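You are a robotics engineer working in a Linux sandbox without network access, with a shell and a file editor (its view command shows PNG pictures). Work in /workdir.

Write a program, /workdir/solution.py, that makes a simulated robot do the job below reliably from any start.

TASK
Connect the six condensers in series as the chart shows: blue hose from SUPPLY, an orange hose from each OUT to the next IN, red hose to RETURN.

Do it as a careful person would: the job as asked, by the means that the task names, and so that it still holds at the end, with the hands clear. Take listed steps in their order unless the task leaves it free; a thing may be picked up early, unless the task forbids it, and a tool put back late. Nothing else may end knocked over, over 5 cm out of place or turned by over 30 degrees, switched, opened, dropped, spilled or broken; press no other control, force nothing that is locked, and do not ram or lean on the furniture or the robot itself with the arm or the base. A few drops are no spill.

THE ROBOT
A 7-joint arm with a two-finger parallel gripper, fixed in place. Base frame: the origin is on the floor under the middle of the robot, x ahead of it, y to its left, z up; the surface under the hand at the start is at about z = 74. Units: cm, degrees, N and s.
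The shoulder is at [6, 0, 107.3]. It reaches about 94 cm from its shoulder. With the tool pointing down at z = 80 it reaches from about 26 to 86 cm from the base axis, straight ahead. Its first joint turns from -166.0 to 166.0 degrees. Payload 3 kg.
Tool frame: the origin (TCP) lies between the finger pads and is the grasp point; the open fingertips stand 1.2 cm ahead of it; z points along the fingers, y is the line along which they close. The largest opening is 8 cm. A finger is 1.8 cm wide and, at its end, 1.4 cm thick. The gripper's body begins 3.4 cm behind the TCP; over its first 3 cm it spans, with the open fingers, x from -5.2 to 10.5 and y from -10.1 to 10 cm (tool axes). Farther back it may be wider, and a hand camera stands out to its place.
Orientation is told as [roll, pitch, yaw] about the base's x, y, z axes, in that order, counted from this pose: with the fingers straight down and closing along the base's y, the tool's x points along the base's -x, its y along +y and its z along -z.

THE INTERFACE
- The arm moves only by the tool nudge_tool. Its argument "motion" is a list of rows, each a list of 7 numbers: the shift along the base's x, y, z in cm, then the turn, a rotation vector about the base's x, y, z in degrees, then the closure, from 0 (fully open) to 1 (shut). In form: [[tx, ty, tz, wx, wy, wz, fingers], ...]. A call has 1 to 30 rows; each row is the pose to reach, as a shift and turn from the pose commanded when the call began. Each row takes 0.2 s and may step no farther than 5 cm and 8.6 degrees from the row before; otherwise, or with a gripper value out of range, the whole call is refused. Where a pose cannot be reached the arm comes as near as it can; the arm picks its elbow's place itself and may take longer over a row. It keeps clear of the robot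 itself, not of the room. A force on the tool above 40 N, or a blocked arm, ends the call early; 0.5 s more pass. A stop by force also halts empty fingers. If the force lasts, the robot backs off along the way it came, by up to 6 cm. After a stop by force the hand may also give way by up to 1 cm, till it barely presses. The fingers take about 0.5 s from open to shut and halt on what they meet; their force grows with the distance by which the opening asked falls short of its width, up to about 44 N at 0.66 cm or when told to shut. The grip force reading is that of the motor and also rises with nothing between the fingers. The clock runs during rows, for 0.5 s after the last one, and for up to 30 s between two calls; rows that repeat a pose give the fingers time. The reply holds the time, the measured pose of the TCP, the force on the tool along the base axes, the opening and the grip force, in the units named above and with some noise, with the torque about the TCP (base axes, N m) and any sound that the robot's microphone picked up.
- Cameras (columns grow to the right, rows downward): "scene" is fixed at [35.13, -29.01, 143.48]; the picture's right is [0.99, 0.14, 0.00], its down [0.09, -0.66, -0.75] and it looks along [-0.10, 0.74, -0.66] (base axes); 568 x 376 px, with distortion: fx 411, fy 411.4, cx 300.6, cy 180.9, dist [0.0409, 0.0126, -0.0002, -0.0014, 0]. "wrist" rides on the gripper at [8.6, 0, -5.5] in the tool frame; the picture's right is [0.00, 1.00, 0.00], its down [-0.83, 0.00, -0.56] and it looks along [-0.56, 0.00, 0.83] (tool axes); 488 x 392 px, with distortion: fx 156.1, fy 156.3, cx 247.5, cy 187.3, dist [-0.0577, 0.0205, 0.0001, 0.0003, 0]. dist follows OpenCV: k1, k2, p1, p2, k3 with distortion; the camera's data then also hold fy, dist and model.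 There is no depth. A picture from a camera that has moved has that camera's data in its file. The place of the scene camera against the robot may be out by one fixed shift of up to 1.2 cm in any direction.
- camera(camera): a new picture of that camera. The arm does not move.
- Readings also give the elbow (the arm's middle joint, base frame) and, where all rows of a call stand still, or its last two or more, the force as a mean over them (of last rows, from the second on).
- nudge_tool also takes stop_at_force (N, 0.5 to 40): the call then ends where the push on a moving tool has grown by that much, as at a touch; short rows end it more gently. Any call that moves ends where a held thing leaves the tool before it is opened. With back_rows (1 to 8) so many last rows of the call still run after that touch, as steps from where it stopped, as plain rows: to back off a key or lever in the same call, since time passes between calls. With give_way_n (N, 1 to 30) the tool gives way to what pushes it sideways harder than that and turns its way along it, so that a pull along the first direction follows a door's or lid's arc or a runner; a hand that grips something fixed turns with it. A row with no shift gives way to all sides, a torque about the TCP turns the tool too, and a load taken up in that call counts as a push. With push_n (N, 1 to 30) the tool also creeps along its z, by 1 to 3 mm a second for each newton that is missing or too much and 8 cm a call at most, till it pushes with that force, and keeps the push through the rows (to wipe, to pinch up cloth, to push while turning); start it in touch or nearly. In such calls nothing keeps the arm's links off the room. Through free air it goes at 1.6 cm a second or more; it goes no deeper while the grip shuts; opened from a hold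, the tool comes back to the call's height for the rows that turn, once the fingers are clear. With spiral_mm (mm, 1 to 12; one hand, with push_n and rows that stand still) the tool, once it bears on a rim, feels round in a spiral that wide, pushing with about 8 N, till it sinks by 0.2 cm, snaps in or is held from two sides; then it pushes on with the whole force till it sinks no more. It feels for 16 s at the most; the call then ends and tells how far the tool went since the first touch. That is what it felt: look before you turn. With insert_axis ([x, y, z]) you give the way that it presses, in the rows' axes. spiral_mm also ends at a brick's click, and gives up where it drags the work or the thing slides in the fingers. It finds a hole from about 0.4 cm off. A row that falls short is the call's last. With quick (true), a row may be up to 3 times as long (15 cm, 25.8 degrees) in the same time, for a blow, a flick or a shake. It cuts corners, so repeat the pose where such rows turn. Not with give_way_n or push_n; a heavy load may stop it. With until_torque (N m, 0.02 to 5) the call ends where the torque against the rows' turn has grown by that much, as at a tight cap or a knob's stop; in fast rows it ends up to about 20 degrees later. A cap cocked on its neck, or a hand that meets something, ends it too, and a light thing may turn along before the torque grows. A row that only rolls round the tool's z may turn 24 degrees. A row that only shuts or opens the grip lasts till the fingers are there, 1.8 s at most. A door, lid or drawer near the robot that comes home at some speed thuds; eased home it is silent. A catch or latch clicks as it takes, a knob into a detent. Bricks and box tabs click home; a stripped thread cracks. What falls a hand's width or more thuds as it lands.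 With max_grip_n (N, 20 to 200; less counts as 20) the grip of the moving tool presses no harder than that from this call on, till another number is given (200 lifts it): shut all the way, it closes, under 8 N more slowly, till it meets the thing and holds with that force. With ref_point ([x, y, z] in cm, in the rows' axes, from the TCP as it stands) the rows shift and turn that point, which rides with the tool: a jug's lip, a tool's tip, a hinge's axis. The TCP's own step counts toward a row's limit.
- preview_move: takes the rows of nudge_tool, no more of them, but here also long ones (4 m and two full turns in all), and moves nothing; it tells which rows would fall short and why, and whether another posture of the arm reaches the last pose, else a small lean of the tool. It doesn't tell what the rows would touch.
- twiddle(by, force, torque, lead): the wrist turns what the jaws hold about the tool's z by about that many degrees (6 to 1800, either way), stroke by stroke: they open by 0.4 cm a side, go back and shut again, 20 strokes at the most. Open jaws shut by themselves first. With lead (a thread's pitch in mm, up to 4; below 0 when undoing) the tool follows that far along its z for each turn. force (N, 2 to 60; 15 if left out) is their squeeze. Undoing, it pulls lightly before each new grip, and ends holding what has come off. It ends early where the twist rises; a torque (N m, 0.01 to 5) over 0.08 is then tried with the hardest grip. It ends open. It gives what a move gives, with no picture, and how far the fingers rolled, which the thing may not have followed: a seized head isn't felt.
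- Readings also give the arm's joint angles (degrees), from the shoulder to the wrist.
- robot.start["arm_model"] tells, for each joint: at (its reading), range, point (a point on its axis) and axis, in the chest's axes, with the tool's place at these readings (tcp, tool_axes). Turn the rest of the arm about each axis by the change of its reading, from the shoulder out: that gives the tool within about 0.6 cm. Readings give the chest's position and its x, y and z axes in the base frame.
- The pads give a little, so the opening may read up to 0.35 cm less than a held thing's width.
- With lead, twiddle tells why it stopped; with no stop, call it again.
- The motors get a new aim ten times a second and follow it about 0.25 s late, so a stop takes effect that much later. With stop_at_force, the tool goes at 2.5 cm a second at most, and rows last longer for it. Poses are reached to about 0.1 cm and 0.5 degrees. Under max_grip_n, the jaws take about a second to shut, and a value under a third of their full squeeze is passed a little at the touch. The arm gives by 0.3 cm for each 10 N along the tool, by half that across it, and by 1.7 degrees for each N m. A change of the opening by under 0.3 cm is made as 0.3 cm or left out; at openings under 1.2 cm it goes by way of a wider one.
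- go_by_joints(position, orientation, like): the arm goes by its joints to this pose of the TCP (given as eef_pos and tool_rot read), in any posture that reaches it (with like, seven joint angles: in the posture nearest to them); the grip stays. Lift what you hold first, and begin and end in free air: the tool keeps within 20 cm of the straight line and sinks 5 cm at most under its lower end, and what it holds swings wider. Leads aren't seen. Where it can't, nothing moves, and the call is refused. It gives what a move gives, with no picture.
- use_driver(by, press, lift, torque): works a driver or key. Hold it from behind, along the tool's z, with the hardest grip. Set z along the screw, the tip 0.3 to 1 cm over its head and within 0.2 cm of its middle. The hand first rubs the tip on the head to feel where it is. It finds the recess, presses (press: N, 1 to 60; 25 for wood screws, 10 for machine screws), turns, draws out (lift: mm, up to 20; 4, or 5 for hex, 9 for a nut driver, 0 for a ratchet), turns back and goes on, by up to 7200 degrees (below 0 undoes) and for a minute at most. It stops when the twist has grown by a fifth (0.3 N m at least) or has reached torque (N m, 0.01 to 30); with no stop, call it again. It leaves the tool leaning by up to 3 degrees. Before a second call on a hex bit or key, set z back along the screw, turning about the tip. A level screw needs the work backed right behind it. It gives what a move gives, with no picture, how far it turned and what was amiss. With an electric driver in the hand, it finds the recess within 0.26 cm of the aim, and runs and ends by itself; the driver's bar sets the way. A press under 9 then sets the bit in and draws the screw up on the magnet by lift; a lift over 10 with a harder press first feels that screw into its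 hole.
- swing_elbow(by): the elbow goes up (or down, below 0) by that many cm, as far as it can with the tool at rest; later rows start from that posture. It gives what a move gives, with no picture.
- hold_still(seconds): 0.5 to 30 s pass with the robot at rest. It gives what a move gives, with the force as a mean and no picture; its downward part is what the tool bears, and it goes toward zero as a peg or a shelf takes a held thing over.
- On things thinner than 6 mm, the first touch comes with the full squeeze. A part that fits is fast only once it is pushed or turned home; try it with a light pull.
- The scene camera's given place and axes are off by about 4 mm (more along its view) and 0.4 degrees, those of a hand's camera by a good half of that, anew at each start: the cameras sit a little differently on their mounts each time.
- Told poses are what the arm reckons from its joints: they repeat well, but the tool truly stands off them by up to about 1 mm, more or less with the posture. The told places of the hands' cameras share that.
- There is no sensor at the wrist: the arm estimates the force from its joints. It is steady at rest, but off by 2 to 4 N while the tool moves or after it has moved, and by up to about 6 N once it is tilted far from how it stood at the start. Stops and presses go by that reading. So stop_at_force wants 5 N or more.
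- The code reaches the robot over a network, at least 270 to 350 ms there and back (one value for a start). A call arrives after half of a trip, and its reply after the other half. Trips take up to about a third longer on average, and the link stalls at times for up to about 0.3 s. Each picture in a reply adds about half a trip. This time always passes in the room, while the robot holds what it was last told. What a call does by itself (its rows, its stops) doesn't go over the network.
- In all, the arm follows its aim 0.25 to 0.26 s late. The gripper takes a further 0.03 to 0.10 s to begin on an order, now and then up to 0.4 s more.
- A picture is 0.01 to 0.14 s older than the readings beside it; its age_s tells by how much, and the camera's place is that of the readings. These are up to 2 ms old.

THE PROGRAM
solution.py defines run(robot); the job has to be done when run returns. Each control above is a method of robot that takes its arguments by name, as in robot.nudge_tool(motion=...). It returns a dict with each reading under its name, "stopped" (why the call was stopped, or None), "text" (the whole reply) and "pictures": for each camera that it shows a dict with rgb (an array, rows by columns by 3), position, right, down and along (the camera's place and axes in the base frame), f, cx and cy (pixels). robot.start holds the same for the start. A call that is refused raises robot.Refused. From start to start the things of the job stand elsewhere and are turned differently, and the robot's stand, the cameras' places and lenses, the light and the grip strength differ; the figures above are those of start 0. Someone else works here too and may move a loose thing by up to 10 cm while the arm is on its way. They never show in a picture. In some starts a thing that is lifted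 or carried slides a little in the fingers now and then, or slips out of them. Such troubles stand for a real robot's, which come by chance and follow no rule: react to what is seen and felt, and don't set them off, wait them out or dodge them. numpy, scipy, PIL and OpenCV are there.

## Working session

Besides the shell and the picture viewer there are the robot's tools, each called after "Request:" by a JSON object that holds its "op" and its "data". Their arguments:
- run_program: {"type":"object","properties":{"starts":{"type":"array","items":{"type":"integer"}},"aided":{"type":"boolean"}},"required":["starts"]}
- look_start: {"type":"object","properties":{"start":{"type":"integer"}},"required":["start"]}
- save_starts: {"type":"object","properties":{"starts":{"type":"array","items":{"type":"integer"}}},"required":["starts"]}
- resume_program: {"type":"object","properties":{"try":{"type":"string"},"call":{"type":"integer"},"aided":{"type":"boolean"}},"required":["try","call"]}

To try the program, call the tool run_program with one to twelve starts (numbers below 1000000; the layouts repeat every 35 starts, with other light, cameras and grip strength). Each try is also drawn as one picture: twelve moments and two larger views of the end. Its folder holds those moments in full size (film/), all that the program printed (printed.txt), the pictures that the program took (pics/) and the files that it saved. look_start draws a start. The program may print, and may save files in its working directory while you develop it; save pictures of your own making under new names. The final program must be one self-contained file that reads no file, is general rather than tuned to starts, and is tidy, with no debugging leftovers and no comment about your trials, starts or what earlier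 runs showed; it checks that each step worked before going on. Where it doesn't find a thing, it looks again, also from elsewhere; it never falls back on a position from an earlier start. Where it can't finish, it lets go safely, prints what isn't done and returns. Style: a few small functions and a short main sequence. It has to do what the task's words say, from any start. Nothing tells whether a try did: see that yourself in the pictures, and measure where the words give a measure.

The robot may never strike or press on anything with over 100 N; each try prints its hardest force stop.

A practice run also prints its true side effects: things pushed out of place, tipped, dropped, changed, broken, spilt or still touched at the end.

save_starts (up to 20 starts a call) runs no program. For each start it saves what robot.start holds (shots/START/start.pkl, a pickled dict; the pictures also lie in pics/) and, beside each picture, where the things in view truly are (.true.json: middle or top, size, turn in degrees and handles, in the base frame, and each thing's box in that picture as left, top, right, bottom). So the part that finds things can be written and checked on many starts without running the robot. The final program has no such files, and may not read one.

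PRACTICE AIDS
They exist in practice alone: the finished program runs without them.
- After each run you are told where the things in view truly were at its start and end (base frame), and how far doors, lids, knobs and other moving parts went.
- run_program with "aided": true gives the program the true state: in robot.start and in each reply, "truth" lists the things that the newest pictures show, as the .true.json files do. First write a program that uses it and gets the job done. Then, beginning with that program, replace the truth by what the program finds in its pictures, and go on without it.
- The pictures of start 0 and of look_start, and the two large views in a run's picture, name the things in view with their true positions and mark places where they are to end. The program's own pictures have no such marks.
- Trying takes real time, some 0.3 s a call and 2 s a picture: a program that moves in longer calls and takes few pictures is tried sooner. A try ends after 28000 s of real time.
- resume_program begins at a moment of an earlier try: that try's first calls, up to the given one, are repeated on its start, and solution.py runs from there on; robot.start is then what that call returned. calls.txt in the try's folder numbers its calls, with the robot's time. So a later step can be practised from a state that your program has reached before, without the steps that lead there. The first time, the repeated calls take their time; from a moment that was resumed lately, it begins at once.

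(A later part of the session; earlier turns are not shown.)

```bash
cd /workdir && cat src/c_see.py
```

```text
def directions(count):
    """Unit vectors spread evenly over the sphere."""
    k = np.arange(count) + 0.5
    z, spin = 1 - 2 * k / count, k * np.pi * (3 - 5 ** 0.5)
    return np.c_[np.sqrt(1 - z * z) * np.cos(spin), np.sqrt(1 - z * z) * np.sin(spin), z]


def behind_manifold(points, eye):
    """Whether the manifold's body hides the points from the eye."""
    ends = (MANIFOLD[:, None] + [[[0.1]], [[-0.1]]] - eye) / (points.reshape(-1, 3) - eye + 1e-9)
    enter, leave = ends.min(0).max(1), ends.max(0).min(1)
    return ((enter < leave) & (enter < 1) & (leave > 0)).reshape(points.shape[:-1])


def hose_likeness(views, colour, points):
    """0..1: how well the points show the hose's colour in all views that see them."""
    total = seen = 0
    for view in views:
        paint = view.sample(view.paint[..., [colour, CLEAR if colour == ORANGE else UNCOVERED]], points)
        weight = paint[..., 1] * ~behind_manifold(points, view.eye)
        total, seen = total + weight * np.log(0.08 + 0.92 * paint[..., 0]), seen + weight
    return np.exp((total + np.log(0.1) * np.maximum(2 - seen, 0)) / np.maximum(seen, 2))


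def coupling_score(views, colour, centres, axes, blur):
    """0..1: how well couplings at these poses match the views, by their colours and outlines."""
    total = seen = 0
    for view in views:
        sight = unit(view.eye - centres)
        facing = np.sum(sight * axes, 1, keepdims=True)
        across = unit(np.cross(axes, sight))
        toward, upward = np.cross(across, axes), np.cross(sight, across)

        def at(rows, flip=1):
            s, r, a = rows[:, 0], rows[:, 1], np.radians(rows[:, 2])
            return (centres[:, None] + s[:, None] * axes[:, None] + (r * np.sin(a))[:, None] * across[:, None]
                    + (r * np.cos(a) * flip)[..., None] * toward[:, None])

        def contrast(points, normal):
            step = view.sample(view.log, points + blur * normal[:, None]) - view.sample(view.log, points - blur * normal[:, None])
            return np.tanh(np.linalg.norm(step, axis=-1) / 0.7)

        paint = view.sample(view.paint, at(FACES))
        sleeve = paint[:, :9, WHITE if colour == ORANGE else colour]
        side, rim = contrast(at(SIDES), across), contrast(at(RIMS, np.where(facing * RIMS[:, 0] > 0, -1, 1)), upward)
        cues = np.c_[sleeve, 1 - paint[:, 9, :3].sum(1).clip(0, 1), paint[:, 10:, colour], side, rim]
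        rough = view.sample(view.log, at(SLEEVE)).reshape(-1, 3, 5, 3).std(2).mean((1, 2))
        match = np.log(0.05 + 0.95 * cues) @ CUE_WEIGHTS / CUE_WEIGHTS.sum() - 0.5 / blur * np.clip(rough - 0.03, 0, 0.2)
        weight = paint[..., CLEAR if colour == ORANGE else UNCOVERED].min(1) * ~behind_manifold(centres, view.eye)
        weight *= (1.05 - facing[:, 0] ** 2) * np.minimum(20 / np.linalg.norm(view.eye - centres, axis=1), 2) ** 2
        total, seen = total + weight * match, seen + weight
    return np.exp((total + np.log(0.1) * 0.1) / (seen + 0.1))


def outline_score(views, centres, axes, blur):
    """How sharp the views' edges are along the outlines of couplings at these poses; `blur` is in pixels."""
    total = seen = 0
    for view in views:
        sight = view.eye - centres
        distance = np.linalg.norm(sight, axis=1)
        across = unit(np.cross(axes, sight))
        toward, upward = np.cross(across, axes), unit(np.cross(sight, across))
        s, x, outer, inner = STEPS.T
        shown = (np.sum(sight * axes, 1, keepdims=True) - s) * s > 0
        front = np.sqrt(outer ** 2 - x ** 2)
        depth = np.where(shown, np.where(abs(x) < inner, np.sqrt(abs(inner ** 2 - x ** 2)), -front), front)
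        tip = TIP[:, :1] * across[:, None] + TIP[:, 1:] * upward[:, None]
        plane_axes = np.stack([axes, across], 1)
        points = centres[:, None] + np.concatenate([FLANKS @ plane_axes, STEPS[:, :2] @ plane_axes + depth[..., None] * toward[:, None],
                                                    1.75 * axes[:, None] + 0.27 * tip], 1)
        normals = np.concatenate([across[:, None].repeat(len(FLANKS), 1), upward[:, None].repeat(len(STEPS), 1), tip], 1)
        normals *= (blur * distance / view.picture["f"])[:, None, None]
        edges = np.linalg.norm(view.sample(view.rgb, points + normals) - view.sample(view.rgb, points - normals), axis=-1)
        middle = centres.mean(0, keepdims=True)
        weight = view.sample(view.paint, middle + [[-1.5], [0], [1.5]] * axes.mean(0))[:, CLEAR].min() * ~behind_manifold(middle, view.eye)[0]
        weight /= distance.mean() ** 2
        total, seen = total + weight * np.log1p(edges / 15).mean(1), seen + weight
    return total / (seen + 1e-9)


def nearest(views, point):
    """The views that show the point, without those from much farther off."""
    ranges = np.array([np.linalg.norm(view.eye - point) + 1000 * (view.sample(view.paint, point[None])[0, CLEAR] == 0) for view in views])
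    return [view for view, far in zip(views, ranges) if far <= max(1.7 * ranges.min(), min(np.sort(ranges)[:4][-1], 40))]


def climb(score, guess, freedom, rounds):
    """The best-scoring pose near the guess; each row of `freedom` is a likely change of its centre and axis."""
    random = np.random.default_rng(0)
    mean, cov = np.zeros(len(freedom)), np.eye(len(freedom))
    for k in range(rounds):
        tries = random.multivariate_normal(mean, cov, 200)
        poses = np.r_[guess.centre, guess.axis] + tries @ freedom
        scores = score(poses[:, :3], unit(poses[:, 3:]), k)
        best = tries[np.argsort(scores)[-24:]]
        mean, cov = best.mean(0), 0.25 * cov + 0.9 * np.cov(best.T)
    return Coupling(guess.colour, guess.centre + mean @ freedom[:, :3], unit(guess.axis + mean @ freedom[:, 3:]), scores.max())


def fit_coupling(views, guess, freedom=np.diag([0.3, 0.3, 0.3, 0.15, 0.15, 0.15])):
    """The pose near the guess that matches a coupling's colours best."""
    views = nearest(views, guess.centre)
    return climb(lambda centres, axes, _: coupling_score(views, guess.colour, centres, axes, 0.15), guess, freedom, 9)


def refine(views, guess, freedom=np.diag([0.15, 0.15, 0.15, 0.1, 0.1, 0.1])):
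    """The pose near the guess at which the outline fits best."""
    views = nearest(views, guess.centre)
    best = climb(lambda centres, axes, k: outline_score(views, centres, axes, max(0.8, 2 - 0.4 * k)), guess, freedom, 14)
    return best._replace(score=guess.score)


def hose_cells(views, colour, low, high, likeness):
    """The points of a grid within a box at which the views show a hose of this colour."""
    grid = np.stack(np.meshgrid(*[np.arange(a, b, 0.35, dtype=np.float32) for a, b in zip(low, high)]), -1).reshape(-1, 3)
    grid = grid[sum(view.sample(view.paint[..., colour].copy(), grid) for view in views) > 1]
    return grid[hose_likeness(views, colour, grid) > likeness]


def find_couplings(views, colour, low, high, known=(), ways=directions(120), plain=True):
    """The couplings within a box that point along one of `ways`, but for the known ones; if `plain`, where a hose plainly ends."""
    ends = hose_cells(views, colour, low, high, 0.4 if plain else 0.25)
    ends, axes = np.repeat(ends, len(ways), 0), np.tile(ways.astype(np.float32), (len(ends), 1))
    for offset, wanted in ((-1.0, True), (0.75, False)) if plain else ():
        keep = (hose_likeness(views, colour, ends + offset * axes) > 0.35) == wanted
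        ends, axes = ends[keep], axes[keep]
    centres = ends + 2.2 * axes
    keep = (room_clearance(centres, SOLIDS[:3]) > 0.2) & (hose_likeness(views, WHITE if colour == ORANGE else colour, centres) > 0.35)
    centres, axes = centres[keep], axes[keep]
    score = coupling_score(views, colour, centres, axes, 0.28)
    found = list(known)
    for _ in range(30):
        for end in found:
            score[(np.linalg.norm(centres - end.centre, axis=1) < 1.25) & (axes @ end.axis > 0)] = 0
        if score.max(initial=0) < 0.18:
            break
        k = score.argmax()
        end = fit_coupling(views, Coupling(colour, centres[k], axes[k], 0))
        note('found', colour, f1(end.centre, 1), f1(end.axis, 1), f1(end.score)) if end.score > 0.42 else None  # DEBUG
        score[np.linalg.norm(centres - centres[k], axis=1) < 0.9] = 0
        if end.score > 0.48:
            found.append(refine(views, end))
    found.sort(key=lambda c: -c.score)
    return [c for k, c in enumerate(found) if c.score < 1 and all(np.linalg.norm(c.centre - o.centre) > 1.15 for o in found[:k])]


def find_strands(views, colour, low, high, known):
    """Stretches of hose within a box and away from the known points, as couplings that lie along them."""
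    points, ways = hose_cells(views, colour, low, high, 0.6), directions(120)[60:]
    points = points[cKDTree(np.vstack([known, 999 * UP])).query(points)[0] > 1.6]
    fit = np.mean([hose_likeness(views, colour, points[:, None] + along * ways) for along in np.arange(-2, 2.1, 0.8)], 0)
    strands = []
    for k in np.argsort(-fit.max(1, initial=0)):
        if fit[k].max() > 0.6 and all(np.linalg.norm(points[k] - strand.centre) > 1.5 for strand in strands):
            strands.append(Coupling(colour, points[k].astype(float), ways[fit[k].argmax()], fit[k].max()))
    return strands[:25]


def follow_hose(views, start, length):
    """Beam search along the hose from a coupling: the likeliest centre lines of this length and their scores."""
    bends = directions(300)[:30]
    lines, ways, scores = (start.centre - 1.9 * start.axis)[None, None], -start.axis[None], np.zeros(1)
    for _ in range(round(length / STEP)):
        side = unit(np.cross(ways, [0.31, 0.12, 0.94]))
        turned = (bends @ np.stack([side, np.cross(ways, side), ways], 1)).reshape(-1, 3)
        parent = np.repeat(np.arange(len(ways)), len(bends))
        points = lines[parent, -1] + STEP * turned
        total = scores[parent] + np.log(hose_likeness(views, start.colour, points)) - 3 * (1 - np.tile(bends[:, 2], len(ways)))
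        total -= 3 * (points[:, 2] < -PORT_HEIGHT) + 3 * (np.linalg.norm(lines[parent, :-6] - points[:, None], axis=2) < 0.45).any(1)
        order = np.argsort(-total)
        cells = np.round(np.c_[points / 0.45, turned / 0.6])[order].astype(int) @ 1000 ** np.arange(6)
        keep = order[np.sort(np.unique(cells, return_index=True)[1])[:200]]
        lines, ways, scores = np.concatenate([lines[parent[keep]], points[keep, None]], 1), turned[keep], total[keep]
    return lines, scores


def meet(one, other):
    """How well two traced halves of a hose meet (0 is perfect, below that worse), and their joint centre line."""
    (a, score_a), (b, score_b) = one, other
    miss = np.linalg.norm(a[:, None, -1] - b[:, -1], axis=2)
    kink = 1 + unit(a[:, -1] - a[:, -2]) @ unit(b[:, -1] - b[:, -2]).T
    fit = score_a[:, None] + score_b - 2 * miss ** 2 - 8 * kink
    m, n = np.unravel_index(fit.argmax(), fit.shape)
    return fit[m, n] * STEP / HOSE_LENGTH, np.vstack([a[m], b[n, ::-1]])


def join_ends(views, ends):
    """Hoses from couplings of one colour: two ends belong together where their halves of the hose meet."""
    halves = [follow_hose(views, end, HOSE_LENGTH / 2) for end in ends]
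    pairs = [(*meet(halves[i], halves[j]), i, j) for i, j in combinations(range(len(ends)), 2)]
    hoses, single = [], set(range(len(ends)))
    for fit, line, i, j in sorted(pairs, key=lambda p: -p[0]):
        near = np.linalg.norm(ends[i].centre - ends[j].centre) < 6.5
        if (fit > (-2.5 if near else -1.0) or ends[i].colour != ORANGE) and {i, j} <= single:
            hoses.append(Hose(ends[i].colour, [ends[i], ends[j]], line))
            single -= {i, j}
            note('pair', f1(ends[i].centre, 1), f1(ends[j].centre, 1), f1(fit))  # DEBUG
    return hoses + [Hose(ends[i].colour, [ends[i]], follow_hose(views, ends[i], HOSE_LENGTH)[0][0]) for i in single]


def hanging_hose(views, fixed, posts):
    """The hose in port `fixed` with the coupling that is likeliest its free end; without ends if none is seen."""
    first, u = seated(fixed), PORTS[fixed]
    half, ranked = follow_hose(views, first, HOSE_LENGTH / 2), [(0, Hose(first.colour, [], []))]
    downward, others = np.split(directions(120)[::-1], [40])
    searches = (views, downward, True), (views, downward, False), (views, others, True), (views[:2], downward, False), (views[2:4], downward, False)
    for some, ways, plain in searches:
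        for end in find_couplings(some, first.colour, [u - 12, -12, -4.7], [u + 13, 6, 7], posts, ways, plain):
            hanging = end.axis[2] < -0.55 and -3.7 < end.centre[2] < 4 and end.centre[1] > -8
            if end.score > (0.5 if hanging and some is views else 0.6) and min(np.linalg.norm(end.centre - post.centre) for post in posts) > 1.3:
                fit, line = meet(half, follow_hose(views, end, HOSE_LENGTH / 2))
                note('candidate', f1(end.centre - [u, 0, 0], 1), f1(end.axis, 1), f1(end.score), f1(fit), hanging or fit > -0.7)  # DEBUG
                if hanging or fit > -0.7:
                    ranked.append((end.score + 0.03 * max(fit, -3), Hose(end.colour, [end], line)))
        if any(end.score > 0.58 for _, hose in ranked for end in hose.ends):
            break
    return max(ranked, key=lambda item: item[0])[1]


def look_closer(view, views, target, way):
    """The coupling's pose with a close view added; None if it lay on the open table and is no longer there."""
    slack = np.eye(3) - 0.7 * np.outer(way, way)
    near = fit_coupling([view], target, np.kron(np.diag([0.15, 0.05]), slack))
    seen = refine([view, *views], target)
    note('close', f1(target.centre), f1(target.axis), '->', f1(seen.centre), f1(seen.axis), f1(near.centre), f1(near.score))  # DEBUG
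    if near.score < min(target.score - 0.2, 0.6):
        return target if target.centre[1] > -12 else None
    return seen if np.linalg.norm(near.centre - seen.centre) < 0.5 else near


def in_hand(views, at, frame, held, trust):
    """The held coupling's pose in the tool frame, as the views show it; `trust` weighs the pose believed so far."""
    for view in views:
        view.eye, view.axes = views[-1].eye, views[-1].axes
    guess, side = held._replace(centre=at + frame @ held.centre, axis=frame @ held.axis), frame[:, 1]
    normal = np.cross(side, guess.axis)

    def score(centres, axes, k):
        off = centres - guess.centre
        surprise = np.log1p(np.c_[off @ guess.axis / 0.3, off @ normal / 0.25, axes @ normal / 0.1] ** 2).sum(1) + (off @ side / 0.2) ** 2
        return (outline_score(views, centres, axes, max(0.8, 1.4 - 0.3 * k))
                + 0.7 * coupling_score(views, held.colour, centres, axes, 0.15) - trust * surprise)

    tries = np.array(list(product(np.arange(-1.2, 1.21, 0.1), np.arange(-0.6, 1.01, 0.2), np.radians(range(-20, 21, 5)))))
    centres, axes = guess.centre + tries[:, :2] @ [guess.axis, normal], unit(guess.axis + tries[:, 2:] * normal)
    k = score(centres, axes, 0).argmax()
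    freedom = np.block([[np.array([0.12 * guess.axis, 0.2 * normal, 0.1 * side]), np.zeros((3, 3))], [np.zeros(3), 0.08 * normal]])
    best = climb(score, guess._replace(centre=centres[k], axis=axes[k]), freedom, 9)
    seen = held._replace(centre=(best.centre - at) @ frame, axis=best.axis @ frame)
    note('in hand', f1(held.centre), f1(held.axis), '->', f1(seen.centre), f1(pitch_of(seen)), len(views) + trust)  # DEBUG
    return seen


def seated(port):
    """The coupling that belongs in a port, as it stands when it has clicked home."""
    return Coupling(BLUE if port < 2 else ORANGE if port < 12 else RED, np.array([PORTS[port], 0, 1.1]), -UP, 1)


def port_state(views, port):
    """True if a coupling is seen to sit all the way down in the port, False if not, None if the views don't tell."""
    views = nearest(views, seated(port).centre)
    fit = fit_coupling(views, seated(port), np.diag([0.06, 0.06, 0.35, 0.03, 0.03, 0]))
    fit = refine(views, fit, np.diag([0.06, 0.06, 0.15, 0.03, 0.03, 0]))
    off = fit.centre - seated(port).centre
    hole = any(spot_port(view, port, 0.3) is not None for view in views)
    note('seat', port, f1(off), hole, f1(fit.score))  # DEBUG
    if fit.score > (0.48 if hole else 0.42) and np.linalg.norm(off) < 0.3:
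        return True
    return False if hole or fit.score > 0.55 and off[2] > 0.45 else None
```

```bash
cd /workdir && cat src/d_plan.py
```

```text
def hand_points(opening):
    """Points on the outside of the hand and wrist, in the tool frame."""
    fingers = [(x, side * (opening / 2 + y), z) for x in (-0.9, 0.9) for side in (-1, 1)
               for y, z in ((0, 1.2), (1.4, 1.2), (1.6, 0), (0, 0), (2.5, -3))]
    body = [(x * side, y, z) for x, z in ((2.6, -3.7), (2.9, -7), (3.2, -10)) for side in (-1, 1) for y in range(-10, 11, 2)]
    box = list(product([-5.2], (-3, 0, 3), (-4.8, -6.5, -8.3)))
    camera = [(x, y, z) for x, z in ((5, -6), (7.1, -6.2), (9.5, -5.2), (11, -7.1), (9, -8.5)) for y in (-1.3, 1.3)]
    wrist = [(r * np.cos(a), r * np.sin(a), z) for r, z in ((4.5, -11), (5, -15), (6, -20), (6, -25)) for a in np.arange(12) * np.pi / 6]
    return np.array(fingers + body + box + camera + wrist)


def room_clearance(points, solids=SOLIDS):
    """Distance from each point to the table and what stands on it, below zero inside."""
    beyond = np.maximum(solids[:, 0] - points[..., None, :], points[..., None, :] - solids[:, 1])
    return (np.linalg.norm(np.maximum(beyond, 0), axis=-1) + np.minimum(beyond.max(-1), 0)).min(-1)


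def hose_balls(hoses, own=None):
    """Hoses and their couplings as rows of x, y, z, radius and how much it matters to touch them."""
    lines = [(*point, 0.3, 0.15 if hose is own else 1) for hose in hoses for point in hose.line]
    ends = [(*(end.centre + along * end.axis), radius, 1) for hose in hoses for end in hose.ends
            for along, radius in ((-1.5, 0.42), (-0.7, 0.65), (0, 0.65), (0.7, 0.65), (1.7, 0.25))]
    return np.reshape(lines + ends, (-1, 5))


def post_balls(ports):
    """Plugged couplings with the stiff start of their hoses, as obstacles."""
    return hose_balls([Hose(post.colour, [post], post.centre + np.outer([2.5, 3.3], UP)) for post in map(seated, ports)])


def crowding(grasp, balls):
    """How deeply the fingers would run into hoses on their way in, or pinch them, plus a little for the hand's body."""
    way = np.arange(0, 3, 0.6)[:, None, None] * grasp.way
    x, y, z = np.moveaxis((balls[:, :3] - grasp.point + way) @ grasp.frame, -1, 0)
    depth = np.minimum.reduce([0.9 - abs(x), 1.2 - z, z + 3.4, grasp.opening / 2 + 1.4 - 0.25 * np.minimum(z - 1.2, 0) - abs(y)]) + balls[:, 3]
    between = abs(y) + balls[:, 3] < grasp.opening / 2
    depth[1:][between[1:]] = -1
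    pressed = (z[0] < -3.4) & (z[0] > -10) & (abs(x[0]) < 3.5) & (abs(y[0]) < 10)
    return (np.clip(depth + 0.15, 0, 1) * balls[:, 4]).max(initial=0) + 0.004 * pressed.sum()


def upright(end):
    """The pose that the fingers are set to for a coupling: one that leans on its tip, they stand upright."""
    (x, y, z), low = end.axis, end.centre[2] < -2
    if z > (-0.65 if low else -0.8):
        return end
    return end._replace(centre=np.maximum(end.centre, [-99, -99, -2.75]), axis=unit([0.3 * x, min(y, 0.1) if low else y, z]))


def plan_grasps(target, balls, tilts, back=0.65, rolls=range(-90, 91, 15), skew=0):
    """Ways to take a coupling with the fingers at these angles to its axis, best first; they may be turned by `skew` about the vertical."""
    own = np.linalg.norm(np.cross(balls[:, :3] - target.centre, target.axis), axis=1) < 0.5
    balls = balls[~(own & (abs((balls[:, :3] - target.centre) @ target.axis + 0.5) < 3))]
    centre, axis = upright(target).centre, turn(UP, skew) @ upright(target).axis
    natural = -UP + np.array([0, 0.6, 0]) * abs(axis[2])
    grasps = []
    for roll, tilt in product(rolls, tilts):
        way = turn(axis, roll) @ unit(natural - (natural @ axis) * axis)
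        sin, cos = np.sin(np.radians(tilt)), np.cos(np.radians(tilt))
        z, x = axis * cos + way * sin, axis * sin - way * cos
        frame, edge = np.c_[x, np.cross(z, x), z], 1.2 * sin + 0.9 * abs(cos)
        wider = 3 * max(abs(target.axis @ frame[:, 1]) - 0.2, 0)
        for depth, needed in ((1.2, 0.15), (0.9, 0.15), (0.6, -0.3 if way[2] < -0.8 else -0.05)):
            point = centre - back * axis + (depth - edge) * way
            hand = point + hand_points(2.6 + wider) @ frame.T
            room = np.r_[room_clearance(hand[:20]), room_clearance(hand[20:], np.vstack([SOLIDS, POSTS]))]
            if room[:20].min() > needed and room[20:].min() > 0.6:
                break
        else:
            continue
        cost = (abs(roll) / 90) ** 2 + 0.2 * (1.2 - depth) + 0.1 * tilts.index(tilt) + 0.3 * ramp(room[20:].min(), 1.5, 0.6) + abs(skew) / 70
        cost += ramp(angle(z, -UP), 50, 70) + ramp(abs(np.degrees(np.arctan2(frame[1, 1], -frame[0, 1]))), 40, 140)
        for opening, shift in ((2.6, 0), (2.0, 0), (2.4, -0.35), (2.4, 0.35)):
            grasp = Grasp(0, point + shift * frame[:, 1], frame, unit(np.minimum(way, [1, 1, 0])), opening + wider, depth < 0.7)
            grasps.append(grasp._replace(cost=cost + 0.1 * (opening < 2.5) + 4 * crowding(grasp, balls)))
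    return sorted(grasps, key=lambda g: g.cost)


def coiled(hose):
    """Whether a hose lies curled up in a ring, or has a loop in it."""
    reach = np.linalg.norm(hose.line - np.mean([end.centre for end in hose.ends], 0), axis=1).max()
    x, y, _ = np.diff(hose.line[::3], axis=0).T
    return reach < 8 or reach < 11 and np.ptp(np.unwrap(np.arctan2(y, x))) > np.radians(400)


def in_the_way(line, port):
    """Whether a loose hose reaches up to this pair of ports, or stands up in front of it."""
    u, n, z = (line - [PORTS[port] + 2.5, 0, 0]).T
    return ((abs(u) < 6.5) & (n > -7.5) & (z > -2.5) | (abs(u) < 5.3) & (n > -15) & (z > -2)).any()


def curl(hose, end):
    """1 if the hose, seen from above, bends to the left on its way from this coupling, else -1."""
    line = hose.line[::1 if end is hose.ends[0] else -1] - end.centre
    return 1 if np.cross(line[:-1], line[1:])[:, 2].sum() > 0 else -1


def is_left(hose, end):
    """Whether a coupling has its partner on its right when its tip points at the robot."""
    for other in hose.ends:
        if other is not end:
            return np.cross(end.axis + other.axis, other.centre - end.centre)[2] > 0
    return curl(hose, end) < 0


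def lies_over(upper, lower):
    offsets = upper.line[:, None] - lower.line
    return ((np.linalg.norm(offsets[..., :2], axis=2) < 0.7) & (offsets[..., 2] > 0.2)).any()


def pinches(places, balls):
    """Grasps by which a hose could be carried, best first; `places` pairs a cost with a coupling or a stretch of hose."""
    found = []
    for cost, place in places:
        place = place._replace(axis=place.axis * (-1 if place.axis[1] + place.axis[2] > 0.5 else 1))
        grasps = plan_grasps(place, balls, [90, 75, 60, 45], 0, (0, -20, 20))[:1]
        if not grasps or grasps[0].cost > 0.7:
            grasps += [grasp for skew in (-35, 35) for grasp in plan_grasps(place, balls, [90, 70, 50], 0, [0], skew)[:1]]
        found += [(grasp._replace(cost=grasp.cost + cost), place) for grasp in sorted(grasps, key=lambda g: g.cost)[:1]]
    return sorted(found, key=lambda item: item[0].cost)


def handles(hose, balls):
    """Grasps by which a hose on the table could be dragged, best first, each with the place that it takes."""
    places = [(0.2 * is_left(hose, end), end) for end in hose.ends]
    for k in range(2, len(hose.line) - 2, 2):
        tangent = unit(hose.line[k - 1] - hose.line[k + 1])
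        if abs(tangent[2]) < 0.5:
            places.append((1.2 + 0.08 * min(k, len(hose.line) - k), Coupling(hose.colour, hose.line[k] + [0, 0, 0.3], tangent, 0)))
    return pinches(places, balls)


def free_place(hose, end, others, avoid, port):
    """The turn about one coupling and the shift that lay the hose where that coupling is easy to take."""
    heading = np.degrees(np.arctan2(end.axis[0], -end.axis[1]))
    shape, taken = hose_balls([hose])[:, :3] - end.centre, cKDTree(np.vstack([hose_balls(others)[:, :2], [999, 999]]))
    blue = cKDTree([other.centre[:2] for some in others for other in some.ends if other.colour == BLUE] + [[999, 999]])
    best = (np.inf,)
    for new, u, n in product(range(-45, 46, 15), np.arange(-6, 57, 1.5), (-16.5, -18, -20, -22, -24)):
        spin, goal = turn(UP, new - heading), np.array([u, n, end.centre[2]])
        points = shape @ spin.T + goal
        cost = 3 * ramp(taken.query(goal[:2])[0], 3.8, 1.5) + 0.08 * ramp(taken.query(points[:, :2])[0], 2.5, 0.5).sum()
        cost += 4 * ramp(blue.query(points[:, :2])[0].min(), 4, 1.5) + 0.3 * ramp(points[:, 1] + 3 * (points[:, 2] > -2.5), -6, -3).sum()
        cost += 0.3 * (ramp(points[:, 1], -25, -27) + ramp(abs(points[:, 0] - 26), 33, 36)).sum()
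        cost += 5 * in_the_way(points, port) + 0.1 * abs(u - end.centre[0]) + 0.04 * (end.centre[1] - n) + 0.2 * max(n - end.centre[1], 0)
        cost += 0.004 * abs(new - heading) + 0.012 * abs(new) + sum(1.5 * ramp(np.linalg.norm(goal - spot), 7, 3) for spot in avoid)
        best = min(best, (cost, new - heading, *(goal - end.centre)))
    note('free place', f1(best))  # DEBUG
    return turn(UP, best[1]), np.array(best[2:])
```

```bash
cd /workdir && cat src/e_act.py
```

```text
def locate(arm):
    """The manifold's rough frame from the first pictures, or else from new ones taken elsewhere; None if it is not seen."""
    bench, point, frame = find_manifold(arm.robot.start["pictures"].values()), arm.at, arm.frame
    for spin in (turn(UP, degrees) for degrees in (0, -30, 20)):
        if bench is None:
            arm.go((spin @ point + 10 * UP, spin @ frame), rest=1)
            bench = find_manifold([arm.robot.camera(camera=name)["pictures"][name] for name in ("scene", "wrist")])
    return bench


def set_up(arm):
    """Find the manifold and calibrate the wrist camera on its ports; True if that worked."""
    bench = locate(arm)
    if bench is None:
        return False
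    arm.bench = bench
    arm.go(np.r_[arm.at[:2], max(arm.at[2], 22)], opening=1.3)
    arm.cross((np.array([24, -16, 20.0]), hand_frame(0)))
    for shift in (0, 3, -3):
        views = [arm.look_from([u + shift, -15, 14], hand_frame(-10)) for u in (8, 24, 40)]
        arm.bench = find_manifold([view.picture for view in views]) or arm.bench
        for u, n, z, pitch, yaw in ((40, -5, 12, 5, 25), (34, -3, 11, 46, 0), (12, -3, 11, 46, 0), (8, -5, 12, 5, -25)):
            views.append(arm.look_from([u + shift, n, z], hand_frame(pitch, yaw)))
        fit = calibrate(views, arm.bench, arm.bench.to_base(arm.at + arm.frame @ [0.9, 0, 0.6]))
        if fit is not None:
            arm.bench, arm.mount = fit
            return True
    return False


def shake_off(arm):
    """Get rid of a hose that hangs on a finger: swing the open hand about, low over the table."""
    low = np.array([24, -18, 0.5])
    arm.travel(low + 6 * UP, hand_frame(0))
    for opening, pitch, roll in ((5, 0, 0), (2, 30, 0), (5, -35, 0), (5, 0, 28), (2, 0, -28), (5, 0, 0)):
        arm.go((low, turn([0, 1, 0], roll) @ hand_frame(pitch)), opening=opening, rest=1)
    arm.go(low + 10 * UP)


def survey(arm, colours):
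    """The hoses of these colours that lie loose, and the views that show them."""
    stations = [([u, -14 - 3 * (k % 2), 13], hand_frame(-12 + 18 * (k % 2))) for k, u in enumerate(range(-5, 56, 12))]
    for again in (True, True, False):
        views = arm.tour(stations[::-1] if arm.at[0] > 25 else stations)
        orange = np.array([view.paint[..., ORANGE] for view in views])
        if not again or orange[::2].min(0).sum() + orange[1::2].min(0).sum() < 130:
            break
        note('EV shake')  # DEBUG
        shake_off(arm)
    ends = [find_couplings(views, colour, [-18, -33, -4.7], [68, -3, -1]) for colour in colours]
    return [hose for some in ends for hose in join_ends(views, some)], views


def view_ports(arm, left, right):
    """Views of the ports between two places on the manifold: from the front, well to both sides, and from above."""
    low = [([u, -10.5, 7.5], hand_frame(44)) for u in np.linspace(left - 12, right + 13, round((right - left) / 9) + 4)]
    high = [([u + 6, -10.5, 13], hand_frame(10)) for u in np.arange(right, left - 1, -12)]
    return arm.tour(low + high)


def pitch_of(held):
    return np.degrees(np.arctan2(held.axis[0], held.axis[2]))


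def tip_of(held):
    return held.centre + 2.02 * held.axis


def close_in(arm, grasp):
    """Go in to a grasp, the last stretch by feel; False if something was in the way."""
    if not (arm.go((grasp.point - 1.8 * grasp.way, grasp.frame), step=1.3, rest=1, stop_at_force=15)
            and arm.go(grasp.point - 0.6 * grasp.way, step=0.5, stop_at_force=12)):
        return False
    if not grasp.on_table:
        arm.go(grasp.point, step=0.3, stop_at_force=8)
    elif not arm.go(grasp.point + 0.5 * grasp.way, step=0.1, stop_at_force=6):
        note('touch', f1((arm.at - grasp.point) @ grasp.way))  # DEBUG
        arm.go(arm.at - 0.1 * grasp.way, rest=1)
    return True


def let_go(arm, way, opening):
    """Open the fingers and back out."""
    arm.go(opening=opening, rest=2)
    arm.go(arm.at - 2 * way, arm.at - 8 * way, step=1.5)


def held_as(arm, end):
    """A coupling between the shut fingers, in the tool frame."""
    return end._replace(centre=(end.centre - arm.at) @ arm.frame * [1, 0, 1], axis=unit(end.axis @ arm.frame * [1, 0, 1]))


def firm(held):
    """Whether a coupling lies in the fingers well enough to be plugged in."""
    return 22 < pitch_of(held) < 68 and tip_of(held) @ held.axis > 1.95 and np.cross(held.axis, held.centre)[1] > -1.3


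def follow(grasp, target, seen):
    """The grasp that was planned for a coupling, moved to where it is seen now."""
    target, seen = upright(target), upright(seen)
    spin = Rotation.align_vectors([seen.axis], [target.axis])[0].as_matrix()
    return grasp._replace(point=seen.centre + spin @ (grasp.point - target.centre), frame=spin @ grasp.frame, way=spin @ grasp.way)


def reachable(arm, grasps):
    """The first of the good grasps that the arm can reach, or None."""
    grasp = next((grasp for grasp in grasps[:24:3] if grasp.cost < 3 and arm.reaches(grasp.point, grasp.frame)), None)
    note('grasp', grasp and (f1(grasp.cost), f1(grasp.point), f1(grasp.frame[:, 2]), f1(grasp.way), f1(grasp.opening), grasp.on_table))  # DEBUG
    return grasp


def hover(arm, target, grasp, views):
    """Come close to a grasp; the coupling as it is seen from there if there are views of it, or None if it is gone."""
    if not (arm.travel(grasp.point - 7 * grasp.way, grasp.frame, opening=grasp.opening)
            and arm.go((grasp.point - 3 * grasp.way, grasp.frame), step=1.5, rest=1, stop_at_force=15)):
        return None
    return look_closer(arm.look(), views, target, grasp.way) if views else target


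def sink(arm, point, frame):
    """Feel down around a coupling from a pose just over it."""
    arm.go(arm.at + 0.3 * UP, opening=1.7, rest=1)
    arm.go((point + 0.3 * UP, frame), step=0.6, rest=1)
    arm.go(point - UP, step=0.1, stop_at_force=6)
    arm.go(arm.at + 0.1 * UP, rest=1)
    note('EV sink%.1f' % (point[2] - arm.at[2]))  # DEBUG


def get_down(arm, end, level, outward, coil):
    """With a finger on a strand: draw the coupling aside by its top, go nearer its tip, lean off the strand. Gives the shift made."""
    forward, shift = unit(np.cross(arm.frame[:, 1], np.cross(end.axis, arm.frame[:, 1]))), np.zeros(3)
    if arm.at[2] > level and not coil and arm.go(opening=0, max_grip_n=20) and 0.8 < arm.gap < 1.45:
        start, shift = arm.at, 3.5 * outward * unit(np.cross(UP, end.axis))
        arm.go(start + 0.3 * UP, start + 0.3 * UP + shift, start + shift, step=0.6)
        arm.go(opening=1.9, rest=1)
        sink(arm, arm.at, arm.frame)
    for ahead, roll in ((0.5, 0), (0, 10)):
        if arm.at[2] > level:
            spin, centre = turn(forward, -roll * outward), end.centre + shift
            sink(arm, centre + spin @ (arm.at - centre) + ahead * forward, spin @ arm.frame)
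    return shift


def take(arm, target, grasp, views, outward=0, coil=False):
    """Grasp a coupling for plugging; True if it is held well. One that the hand has pushed along is put back."""
    seen = hover(arm, target, grasp, views)
    grasp = follow(grasp, target, seen or target)
    for again in (True, False):
        if not (seen and close_in(arm, grasp)):
            break
        shift = get_down(arm, seen, grasp.point[2] + 0.33, outward, coil) if outward else 0
        if not arm.grip():
            break
        arm.held = held = held_as(arm, seen._replace(centre=seen.centre + shift))
        note('held', f1(held.centre), f1(held.axis))  # DEBUG
        if target.centre[2] > -1.5:
            return True
        arm.held = in_hand([arm.look(hide_hand=False)], arm.at, arm.frame, held, 0.03)
        slid = (arm.held.centre - held.centre) @ held.axis
        note('EV out%.1f/%d/%.2f' % (tip_of(arm.held) @ arm.held.axis, pitch_of(arm.held), np.cross(arm.held.axis, arm.held.centre)[1]))  # DEBUG
        if firm(arm.held) and (slid > -0.25 or not again):
            return True
        if not (again and -0.95 < slid < -0.25):
            arm.go(arm.at + (target.centre - arm.at - arm.frame @ arm.held.centre) * [1, 1, 0] + 0.3 * UP, step=0.8)
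            break
        arm.go(opening=grasp.opening, rest=1)
        shift += 1.2 * slid * seen.axis
        grasp, seen = grasp._replace(point=grasp.point + shift), seen._replace(centre=seen.centre + shift)
    let_go(arm, grasp.way, grasp.opening)
    return False


def find_again(arm, end):
    """A coupling on the table that may have moved a little, or None, and new views of it."""
    views = arm.tour([(np.r_[end.centre[:2] + offset, 12], hand_frame(-5)) for offset in ((-7, 2), (0, 6), (8, 2))])
    ends = find_couplings(views, end.colour, end.centre - [4, 4, 0.8], end.centre + [4, 5, 1.5])
    return next((other for other in ends if np.linalg.norm(other.centre - end.centre) < 2.2), None), views


def pick_up(arm, hose, end, hoses, views):
    """Take a coupling off the table, in one way after the other if its coil is in the way; True if it is held."""
    grasp, outward = reachable(arm, plan_grasps(end, hose_balls(hoses, hose), TILTS)), -1 if is_left(hose, end) else 1
    if grasp and take(arm, end, grasp, views, outward, coiled(hose)):
        return True
    balls = hose_balls([other for other in hoses if other is not hose])
    for skew, tilts, back, slope in STYLES if coiled(hose) else ():
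        if grasp:
            end, views = find_again(arm, end)
        if end is None:
            break
        note('EV y%d/%d' % (skew, tilts[0]))  # DEBUG
        grasp = reachable(arm, plan_grasps(end, balls, tilts, back, [0], outward * skew))
        if grasp and take(arm, end, grasp._replace(way=unit(grasp.way + slope * end.axis)), views, outward, True):
            return True
    return False


def drag(arm, hose, hoses, avoid, port):
    """Drag a hose to a free place on the table, drawing its ends apart on the last stretch."""
    grasps = handles(hose, hose_balls(hoses, hose))[:6]
    for grasp, place in grasps[len(avoid) // 2:] + grasps[:len(avoid) // 2]:
        end = min(hose.ends, key=lambda end: np.linalg.norm(end.centre - place.centre))
        spin, shift = free_place(hose, end, [other for other in hoses if other is not hose], avoid, port)
        goal, frame = end.centre + shift + spin @ (grasp.point - end.centre), spin @ grasp.frame
        if not (arm.reaches(grasp.point, grasp.frame) and arm.reaches(goal, frame)):
            continue
        note('drag', f1(grasp.cost), f1(place.centre), f1(place.score), f1(goal), f1(grasp.opening))  # DEBUG
        if (arm.travel(grasp.point + 8 * UP, grasp.frame, opening=grasp.opening) and close_in(arm, grasp)
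                and arm.go(opening=0, max_grip_n=20) and arm.gap > 0.3):
            goal[2] = arm.at[2] - max(place.centre[2] - LYING, 0)
            apart = spin @ np.cross(UP, end.axis) * curl(hose, end) * 1.5 * np.clip(6 - np.linalg.norm(hose.line[0] - hose.line[-1]), 0, 3 + len(avoid))
            lift = (3 + 4 * (len(avoid) % 2)) * UP
            arm.go(arm.at + lift + UP, (np.maximum(goal - apart + lift, [-99, -99, arm.at[2] + 1]), frame), step=1.5)
            arm.go(goal - apart + 3 * UP, goal + 0.8 * UP, goal + 0.1 * UP, step=0.5, stop_at_force=8)
        let_go(arm, -UP, max(2.2, arm.gap + 0.8))
        return


def tip_at(held, point, yaw, pitch=None):
    """The hand's pose that brings the held coupling's tip to a point, upright unless a pitch is given."""
    frame = hand_frame(min(pitch_of(held), 54) if pitch is None else pitch, yaw)
    return np.array(point, float) - frame @ tip_of(held), frame


def at_port(port, yaw, height=1.75):
    """The hand's pose for holding a coupling that stands in a port."""
    return turn(UP, yaw) @ [0, -0.65, height] + [PORTS[port], 0, 0], hand_frame(45, yaw)


def inspect(arm, port, yaw, height, twice):
    """See how the coupling lies in the fingers: over the port, and first before the blue manifold if `twice`. False if the hand is stopped."""
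    views, over, held = [], [PORTS[port], 0, height], arm.held
    if twice:
        front = [PORTS[[port, port ^ 1]].mean(), -9, height]
        if not arm.go(tip_at(held, over, yaw), tip_at(held, front, yaw), tip_at(held, [*front[:2], 1.5], yaw, 12), step=2.0, rest=2):
            return False
        views.append(arm.look(hide_hand=False))
        arm.go(tip_at(held, front, yaw), step=2.0)
    if not arm.go(tip_at(held, over, yaw), step=1.2, rest=2) and arm.reply["stopped"]:
        return False
    views.append(arm.look(hide_hand=False))
    arm.held = in_hand(views, arm.at, arm.frame, held, 0.04 if twice else 0.1)
    return True


def find_hole(arm, touch, frame, yaw):
    """Set the tip down around the place where the port should be, till it sinks in; True if it did."""
    clicks = arm.clicks
    for felt, offset in enumerate(POKES @ turn(UP, yaw).T[:2]):
        spot = touch + offset
        if not arm.go((spot + 0.5 * UP, frame), step=0.3, rest=1) or np.linalg.norm(arm.at - spot) > 0.9:
            return False
        arm.press(spot - 0.6 * UP, frame)
        note('poke', f1(offset), f1(arm.at - touch))  # DEBUG
        sunk = touch[2] - arm.at[2]
        if sunk > 0.17 and arm.clicks == clicks:
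            if not arm.press(spot - 1.3 * UP, frame) or touch[2] - arm.at[2] > sunk + 0.13 or felt and sunk > 0.23:
                return True
        if arm.clicks > clicks:
            return True
        touch = touch + np.clip(0.03 - sunk, -0.4, 0.5) * UP
        arm.go(touch + offset + 0.5 * UP, step=0.4)
    return False


def push_home(arm, port, yaw, clicks):
    """Push on into the port till there is one more click; if the coupling sticks, take it higher up and rock it."""
    pushes = [(0.55, 0)]
    for again in (True, True, False):
        for deeper, rock in pushes:
            point, frame = arm.aim or (arm.at, arm.frame)
            rocked = turn(frame[:, 1], -rock) @ frame
            point = point + (frame - rocked) @ tip_of(arm.held) - min(deeper, point[2] - 0.55) * UP
            if arm.clicks > clicks or not arm.press(point, rocked):
                break
        arm.go(arm.at - 0.15 * UP, step=0.4)
        if arm.clicks > clicks or not again or arm.gap < 0.9:
            return
        note('EV regrip')  # DEBUG
        arm.go(opening=1.7, rest=1)
        arm.go(at_port(port, yaw, 2.4), step=0.3, rest=1)
        if not arm.grip():
            return
        arm.held = held_as(arm, seated(port)._replace(centre=np.array([PORTS[port], 0, 1.6])))
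        pushes = [(1.1, 0), (0.35, 0), (0.1, 4), (0.1, -8), (0.1, 8)]


def plug(arm, port, yaw, height):
    """Bring the held coupling over the port at this height, feel for the hole and push; True once it has clicked home."""
    for again in (False, True):
        if not inspect(arm, port, yaw, height, again) or arm.gap < 0.9:
            break
        if not firm(arm.held):
            note('EV loose')  # DEBUG
            continue
        touch, frame = tip_at(arm.held, [PORTS[port], 0, 0], yaw, min(pitch_of(arm.held) + 1, 58))
        clicks, pops = arm.clicks, arm.pops
        arm.go((touch + UP, frame), step=1.0)
        if find_hole(arm, touch, frame, yaw):
            push_home(arm, port, yaw, clicks)
        if arm.clicks - clicks > arm.pops - pops:
            return True
        arm.go(arm.at + 1.8 * UP, step=0.5)
    return False


def lay_down(arm, spot):
    """Carry a hose away from the manifold and put it down, trailing it along the table so that it stays off the edge."""
    frame, height = hand_frame(pitch_of(arm.held) - 90), max(arm.at[2], 12)
    point, side = np.r_[spot, LYING + 0.3] - frame @ arm.held.centre, np.array([1 if spot[0] < 24 else -1, 0, 0])
    arm.go(np.r_[arm.at[:2], height], np.array([arm.at[0], -13, height]), step=2.0)
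    arm.cross((np.array([point[0], -14, height]) + 16 * side, frame), step=2.5)
    arm.go(point + 14 * side + [0, 1.5, 12], point + 5 * side + [0, 1, 5], step=1.5)
    arm.go(point, step=0.6, stop_at_force=8)
    let_go(arm, -UP, max(2.4, arm.gap + 1))


def plug_first(arm, port, yaw):
    """Plug in a hose that hangs by one end, coming in low so that the free end trails toward the robot."""
    u = PORTS[port] if port % 2 else min(PORTS[port] + 2.5, 43.5)
    way = [(np.clip(arm.at[0], 0, 50), -14, 11), (u, -12, 11), (u, -9, 8), (u, -9, 1.2), (u, -2, 1.2)]
    poses = [tip_at(arm.held, point, yaw) for point in way]
    return (arm.go(np.r_[arm.at[:2], max(arm.at[2], 6)], step=2.0) and arm.cross(*poses[:2], step=2.5)
            and arm.go(*poses[2:], step=1.5) and plug(arm, port, yaw, 1.2))


def spin_in_port(arm, port, yaw, strokes):
    """Turn the coupling in a port by slow strokes of the hand, which start and end at this yaw."""
    slowly = dict(step=0.15, swivel=1.2, stop_at_force=18)
    for _ in range(strokes):
        arm.go(opening=2.0, rest=1)
        if not (arm.go(at_port(port, yaw - 25 * np.sign(yaw)), rest=1, **slowly) and arm.go(opening=0, max_grip_n=20)
                and arm.go(at_port(port, yaw), **slowly)):
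            note('EV nospin')  # DEBUG
            return


def leave_port(arm, yaw=0, side=0):
    """Let go at a port and back away, standing the hand up so that the hose slides off it; a step to `side` sheds a hanging end."""
    arm.go(opening=1.9, rest=2)
    if side:
        arm.go(arm.at + 0.4 * UP, arm.at + turn(UP, yaw) @ [0.5, 0, 0.4], opening=2.9, rest=1)
    arm.go(arm.at + turn(UP, yaw) @ [0, -2.7, 0.4], step=1.5)
    (u, n, z), start = arm.at, (arm.at, arm.frame)
    for aside, up in ((4 * side, 2), (6, -1), (-6, -1), (0, 9)):
        away = [(np.array([u + aside, -9, z + up]), hand_frame(20, yaw)), (np.array([u + aside, -14, z + up]), hand_frame(-10))]
        arm.go(np.array([u + aside, n - 1, z]), *away, stop_at_force=7)
        if not arm.reply["stopped"]:
            return
        note('EV hooked')  # DEBUG
        arm.go(start, step=1.5)


def plug_second(arm, port):
    """Carry the held end of a plugged hose along the front of the manifold and plug it in; True if it clicked home."""
    if not arm.go(arm.at + max(4 - arm.at[2], 1.5) * UP, step=0.5, stop_at_force=28):
        leave_port(arm)
        return False
    behind = (arm.at + arm.frame @ tip_of(arm.held))[1] + 4
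    arm.go(arm.at - [0, max(behind, 0), 0], tip_at(arm.held, [PORTS[port], min(behind, 0) - 4, 2], 0), step=1.5)
    home = plug(arm, port, 0, 2.0)
    if not home and arm.gap > 0.9:
        arm.go(tip_at(arm.held, [PORTS[port], -5.5, 2], 0), tip_at(arm.held, [PORTS[port], -5.5, -1.5], 0, 30), step=1.0)
    leave_port(arm)
    return home


class Job:
    """The ports that are plugged, and what has been tried for the next one."""

    def __init__(self, arm):
        self.arm, self.plugged, self.tried, self.spot = arm, set(), [], np.array([24.0, -18])
        self.ways, self.misses, self.resets, self.dropped, self.vain = [], 0, 0, False, 0

    def tried_near(self, ends):
        return [spot for spot in self.tried if any(np.linalg.norm(end.centre - spot) < 1.5 for end in ends)]

    def choose(self, hoses, port):
        """The hose to work on next, and its coupling if that can be taken for plugging as it lies."""
        choices = []
        for hose in (hose for hose in hoses if hose.colour == seated(port).colour):
            balls, failures = hose_balls(hoses, hose), len(self.tried_near(hose.ends))
            base = 0.8 * (len(hose.ends) < 2) + failures + 0.03 * hose.ends[0].centre[0] - in_the_way(hose.line, port)
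            base += 0.6 * any(lies_over(other, hose) for other in hoses if other is not hose)
            base += hardness(hose)  # DEBUG
            choices.append((base + 1.8 + min([grasp.cost for grasp, _ in handles(hose, balls)] + [9]), hose, None))
            for end in hose.ends:
                left = is_left(hose, end)
                doubt = 4 * max(0.62 - end.score, 0) + len(self.tried_near([end]))
                doubt += 2 * left if coiled(hose) else 0.4 * (left == self.resets // 2 % 2)
                for grasp in plan_grasps(end, balls, TILTS, rolls=[0])[:1] if failures < 3 else []:
                    if grasp.cost + doubt < 1.3 + 0.2 * len(self.tried) and self.arm.reaches(grasp.point, grasp.frame):
                        choices.append((base + grasp.cost + doubt, hose, end))
        note('choices', [(f1(c[0]), c[2] is not None, f1((c[2] or c[1].ends[0]).centre, 0)) for c in choices])  # DEBUG
        return min(choices, key=lambda choice: choice[0])[1:]

    def start_hose(self, port):
        """Plug one end of a loose hose into this pair of ports, or clear the way for that."""
        arm, colour = self.arm, seated(port).colour
        hoses, views = survey(arm, {seated(k).colour for k in range(len(PORTS)) if k not in self.plugged})
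        found = sum(len(hose.ends) for hose in hoses if hose.colour == colour)
        wanted = sum(seated(k).colour == colour and not {k, k ^ 1} & self.plugged for k in range(len(PORTS)))
        dropped, self.dropped = self.dropped, False
        if not found or dropped and found < wanted - 1:
            if found or not self.fetch(colour, views, [-15, -33, -4.6], [65, -4.5, -2.5]):
                self.vain += not self.fetch_stray(colour, *PORTS[[port, port + 1] if dropped else [0, -1]])
            return
        hose, end = self.choose(hoses, port)
        hindering = [other for other in hoses if other is not hose and len(self.tried) < 4
                     and (in_the_way(other.line, port) or end and lies_over(other, hose))]
        if hindering or end is None:
            hose = (hindering + [hose])[0]
            drag(arm, hose, hoses, self.tried_near(hose.ends), port)
            self.tried.append(hose.ends[0].centre)
            return
        self.tried.append(end.centre)
        if pick_up(arm, hose, end, hoses, views):
            self.spot = np.clip(end.centre[:2], [0, -18.5], [52, -17])
            self.seat(port + (not is_left(hose, end)), 4 * coiled(hose))

    def seat(self, port, strokes):
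        """Plug in the held end of a loose hose; strokes of spin then swing its free end to the front and a coil to the back."""
        arm, self.ways, self.misses = self.arm, [], 0
        yaw = ((-25, 40) if strokes else (-10, 8))[port % 2]
        note('EV p%d%s' % (port, '@' * strokes))  # DEBUG
        if plug_first(arm, port, yaw):
            self.plugged.add(port)
            spin_in_port(arm, port, yaw, strokes)
            leave_port(arm, yaw, np.sign(yaw))
            return
        if arm.gap > 0.3:
            lay_down(arm, self.spot)
        else:
            let_go(arm, unit([0, 1, -0.15]), 2.4)
        self.dropped = True

    def fresh_grasp(self, end, posts, hose):
        """A grasp for a coupling at the manifold, clear of these ports and of its hose, and from a side not tried yet if that is handy."""
        grasps = plan_grasps(end, np.vstack([post_balls(posts), hose_balls([hose], hose)]), TILTS)
        grasp = reachable(self.arm, sorted(grasps, key=lambda g: g.cost + 0.25 * sum(angle(g.way, way) < 25 for way in self.ways)))
        self.ways += [grasp.way] if grasp else []
        return grasp

    def connect(self, port, hose, views):
        """Take a hose's end that hangs or stands at the manifold, and plug it in."""
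        grasp = self.fresh_grasp(hose.ends[0], self.plugged, hose)
        if grasp and take(self.arm, hose.ends[0], grasp, views) and plug_second(self.arm, port):
            self.plugged.add(port)
            self.tried, self.ways, self.resets, self.vain = [], [], 0, 0

    def finish_hose(self, port):
        """Plug the free end of the hose in the pair's other port into this one, or else pull that hose out again."""
        middle = PORTS[[port, port ^ 1]].mean() + self.misses
        views = view_ports(self.arm, middle, middle)
        hose = hanging_hose(views, port ^ 1, [seated(k) for k in self.plugged])
        if hose.ends:
            self.connect(port, hose, views)
        self.misses += 1 if self.ways else 2
        if port not in self.plugged and self.misses > 2 and not self.arm.pops:
            self.unplug(port ^ 1, hose)

    def pinch_and_lift(self, grasp, height, force):
        """Shut the fingers on what is at the grasp and lift it with no more than this force; True if it came along."""
        arm = self.arm
        if arm.travel(grasp.point - 7 * grasp.way, grasp.frame, opening=grasp.opening) and close_in(arm, grasp):
            if (arm.grip() or arm.gap > 0.3) and arm.go(arm.at + height * UP, step=0.6, stop_at_force=force, max_grip_n=200):
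                return True
        let_go(arm, grasp.way, max(2.4, arm.gap + 1))
        return False

    def unplug(self, port, hose):
        """Pull the plugged end out again: by turns to come in anew from the front, and to begin over from the table."""
        note('EV unplug')  # DEBUG
        arm, self.resets = self.arm, self.resets + 1
        grasp = self.fresh_grasp(seated(port), self.plugged - {port}, hose)
        if grasp and self.pinch_and_lift(grasp, 9, 28):
            self.plugged.discard(port)
            arm.pops = max(arm.pops - 1, 0)
            arm.held = held_as(arm, seated(port)._replace(centre=seated(port).centre + 9 * UP))
            if self.resets % 2 and arm.gap < 1.35:
                self.seat(port, 2)
            else:
                lay_down(arm, self.spot)
                self.dropped = True

    def fetch(self, colour, views, low, high):
        """Pinch a stretch of loose hose within a box and lay it on the open table; True if one was tried."""
        known = [follow_hose(views, seated(k), HOSE_LENGTH / 2)[0][0] for k in self.plugged]
        strands = find_strands(views, colour, low, high, np.reshape(known, (-1, 3)))
        strands = [s for s in strands if s.centre[2] < -1 or all(abs(s.centre[0] - PORTS[k]) > 3.5 - self.vain for k in self.plugged)]
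        grasps = pinches([(2 * (1 - strand.score) + len(self.tried_near([strand])), strand) for strand in strands], post_balls(self.plugged))
        note('EV fetch%d' % len(grasps), [(f1(s.centre, 0), f1(s.score)) for _, s in grasps[:1]])  # DEBUG
        for grasp, strand in grasps[:5]:
            if grasp.cost < 3 and self.arm.reaches(grasp.point, grasp.frame):
                self.tried.append(strand.centre)
                self.arm.held = Coupling(colour, np.array([0, 0, 0.4]), np.array([1.0, 0, 0]), 0)
                if self.pinch_and_lift(grasp, 18, 7):
                    lay_down(self.arm, [self.spot[0], -15])
                self.dropped = True
                return True
        return False

    def fetch_stray(self, colour, left, right):
        """Bring a loose hose that lies on or behind the manifold back to the table."""
        return self.fetch(colour, view_ports(self.arm, left, right), [left - 12, -3.5, 1.2 if colour == BLUE else 0], [right + 14, 7, 10])

    def check(self):
        """Strike out the ports whose couplings have come out; after a pop, plug those anew that the views leave in doubt."""
        arm = self.arm
        views = view_ports(arm, 0, PORTS[max(self.plugged)])
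        states = {port: port_state(views, port) for port in sorted(self.plugged, reverse=True)}
        lost = {port for port, state in states.items() if state is False}
        note('EV lost%s' % sorted(lost))  # DEBUG
        self.plugged -= lost
        unexplained = arm.pops - len(lost)
        for port in (port for port, state in states.items() if state is None):
            if unexplained > 0:
                note('EV anew%d' % port)  # DEBUG
                arm.pops = 0
                self.plugged.discard(port)
                self.connect(port, Hose(seated(port).colour, [seated(port)], []), [])
                unexplained += arm.pops - 1
        arm.pops, self.ways, self.misses, self.dropped = 0, [], 0, bool(lost)

    def work(self):
        """Take the next step; False once all ports are plugged and seen to be, or a hose is nowhere to be found."""
        if self.plugged and (self.arm.pops or len(self.plugged) == len(PORTS)):
            self.check()
        if len(self.plugged) == len(PORTS) or self.vain > 4:
            return False
        port = min(set(range(len(PORTS))) - self.plugged)
        note('LINK', port) if not self.tried and port ^ 1 not in self.plugged else None  # DEBUG
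        if port ^ 1 in self.plugged:
            self.finish_hose(port)
        else:
            self.start_hose(port)
        return True


def run(robot):
    arm = Arm(robot)
    if not set_up(arm):
        print("Nothing is connected: the manifold was not found.")
        return
    job = Job(arm)
    for _ in range(80):
        try:
            if not job.work():
                break
        except (robot.Refused, ValueError):
            note('EV EXC', __import__('traceback').format_exc())  # DEBUG
            let_go(arm, arm.frame[:, 2], 2.4)
    arm.travel([24, -16, 16], hand_frame(10))
    missing = [name for port, name in enumerate(PORT_NAMES) if port not in job.plugged]
    print("Not connected: " + ", ".join(missing) if missing else "All hoses are connected.")
```

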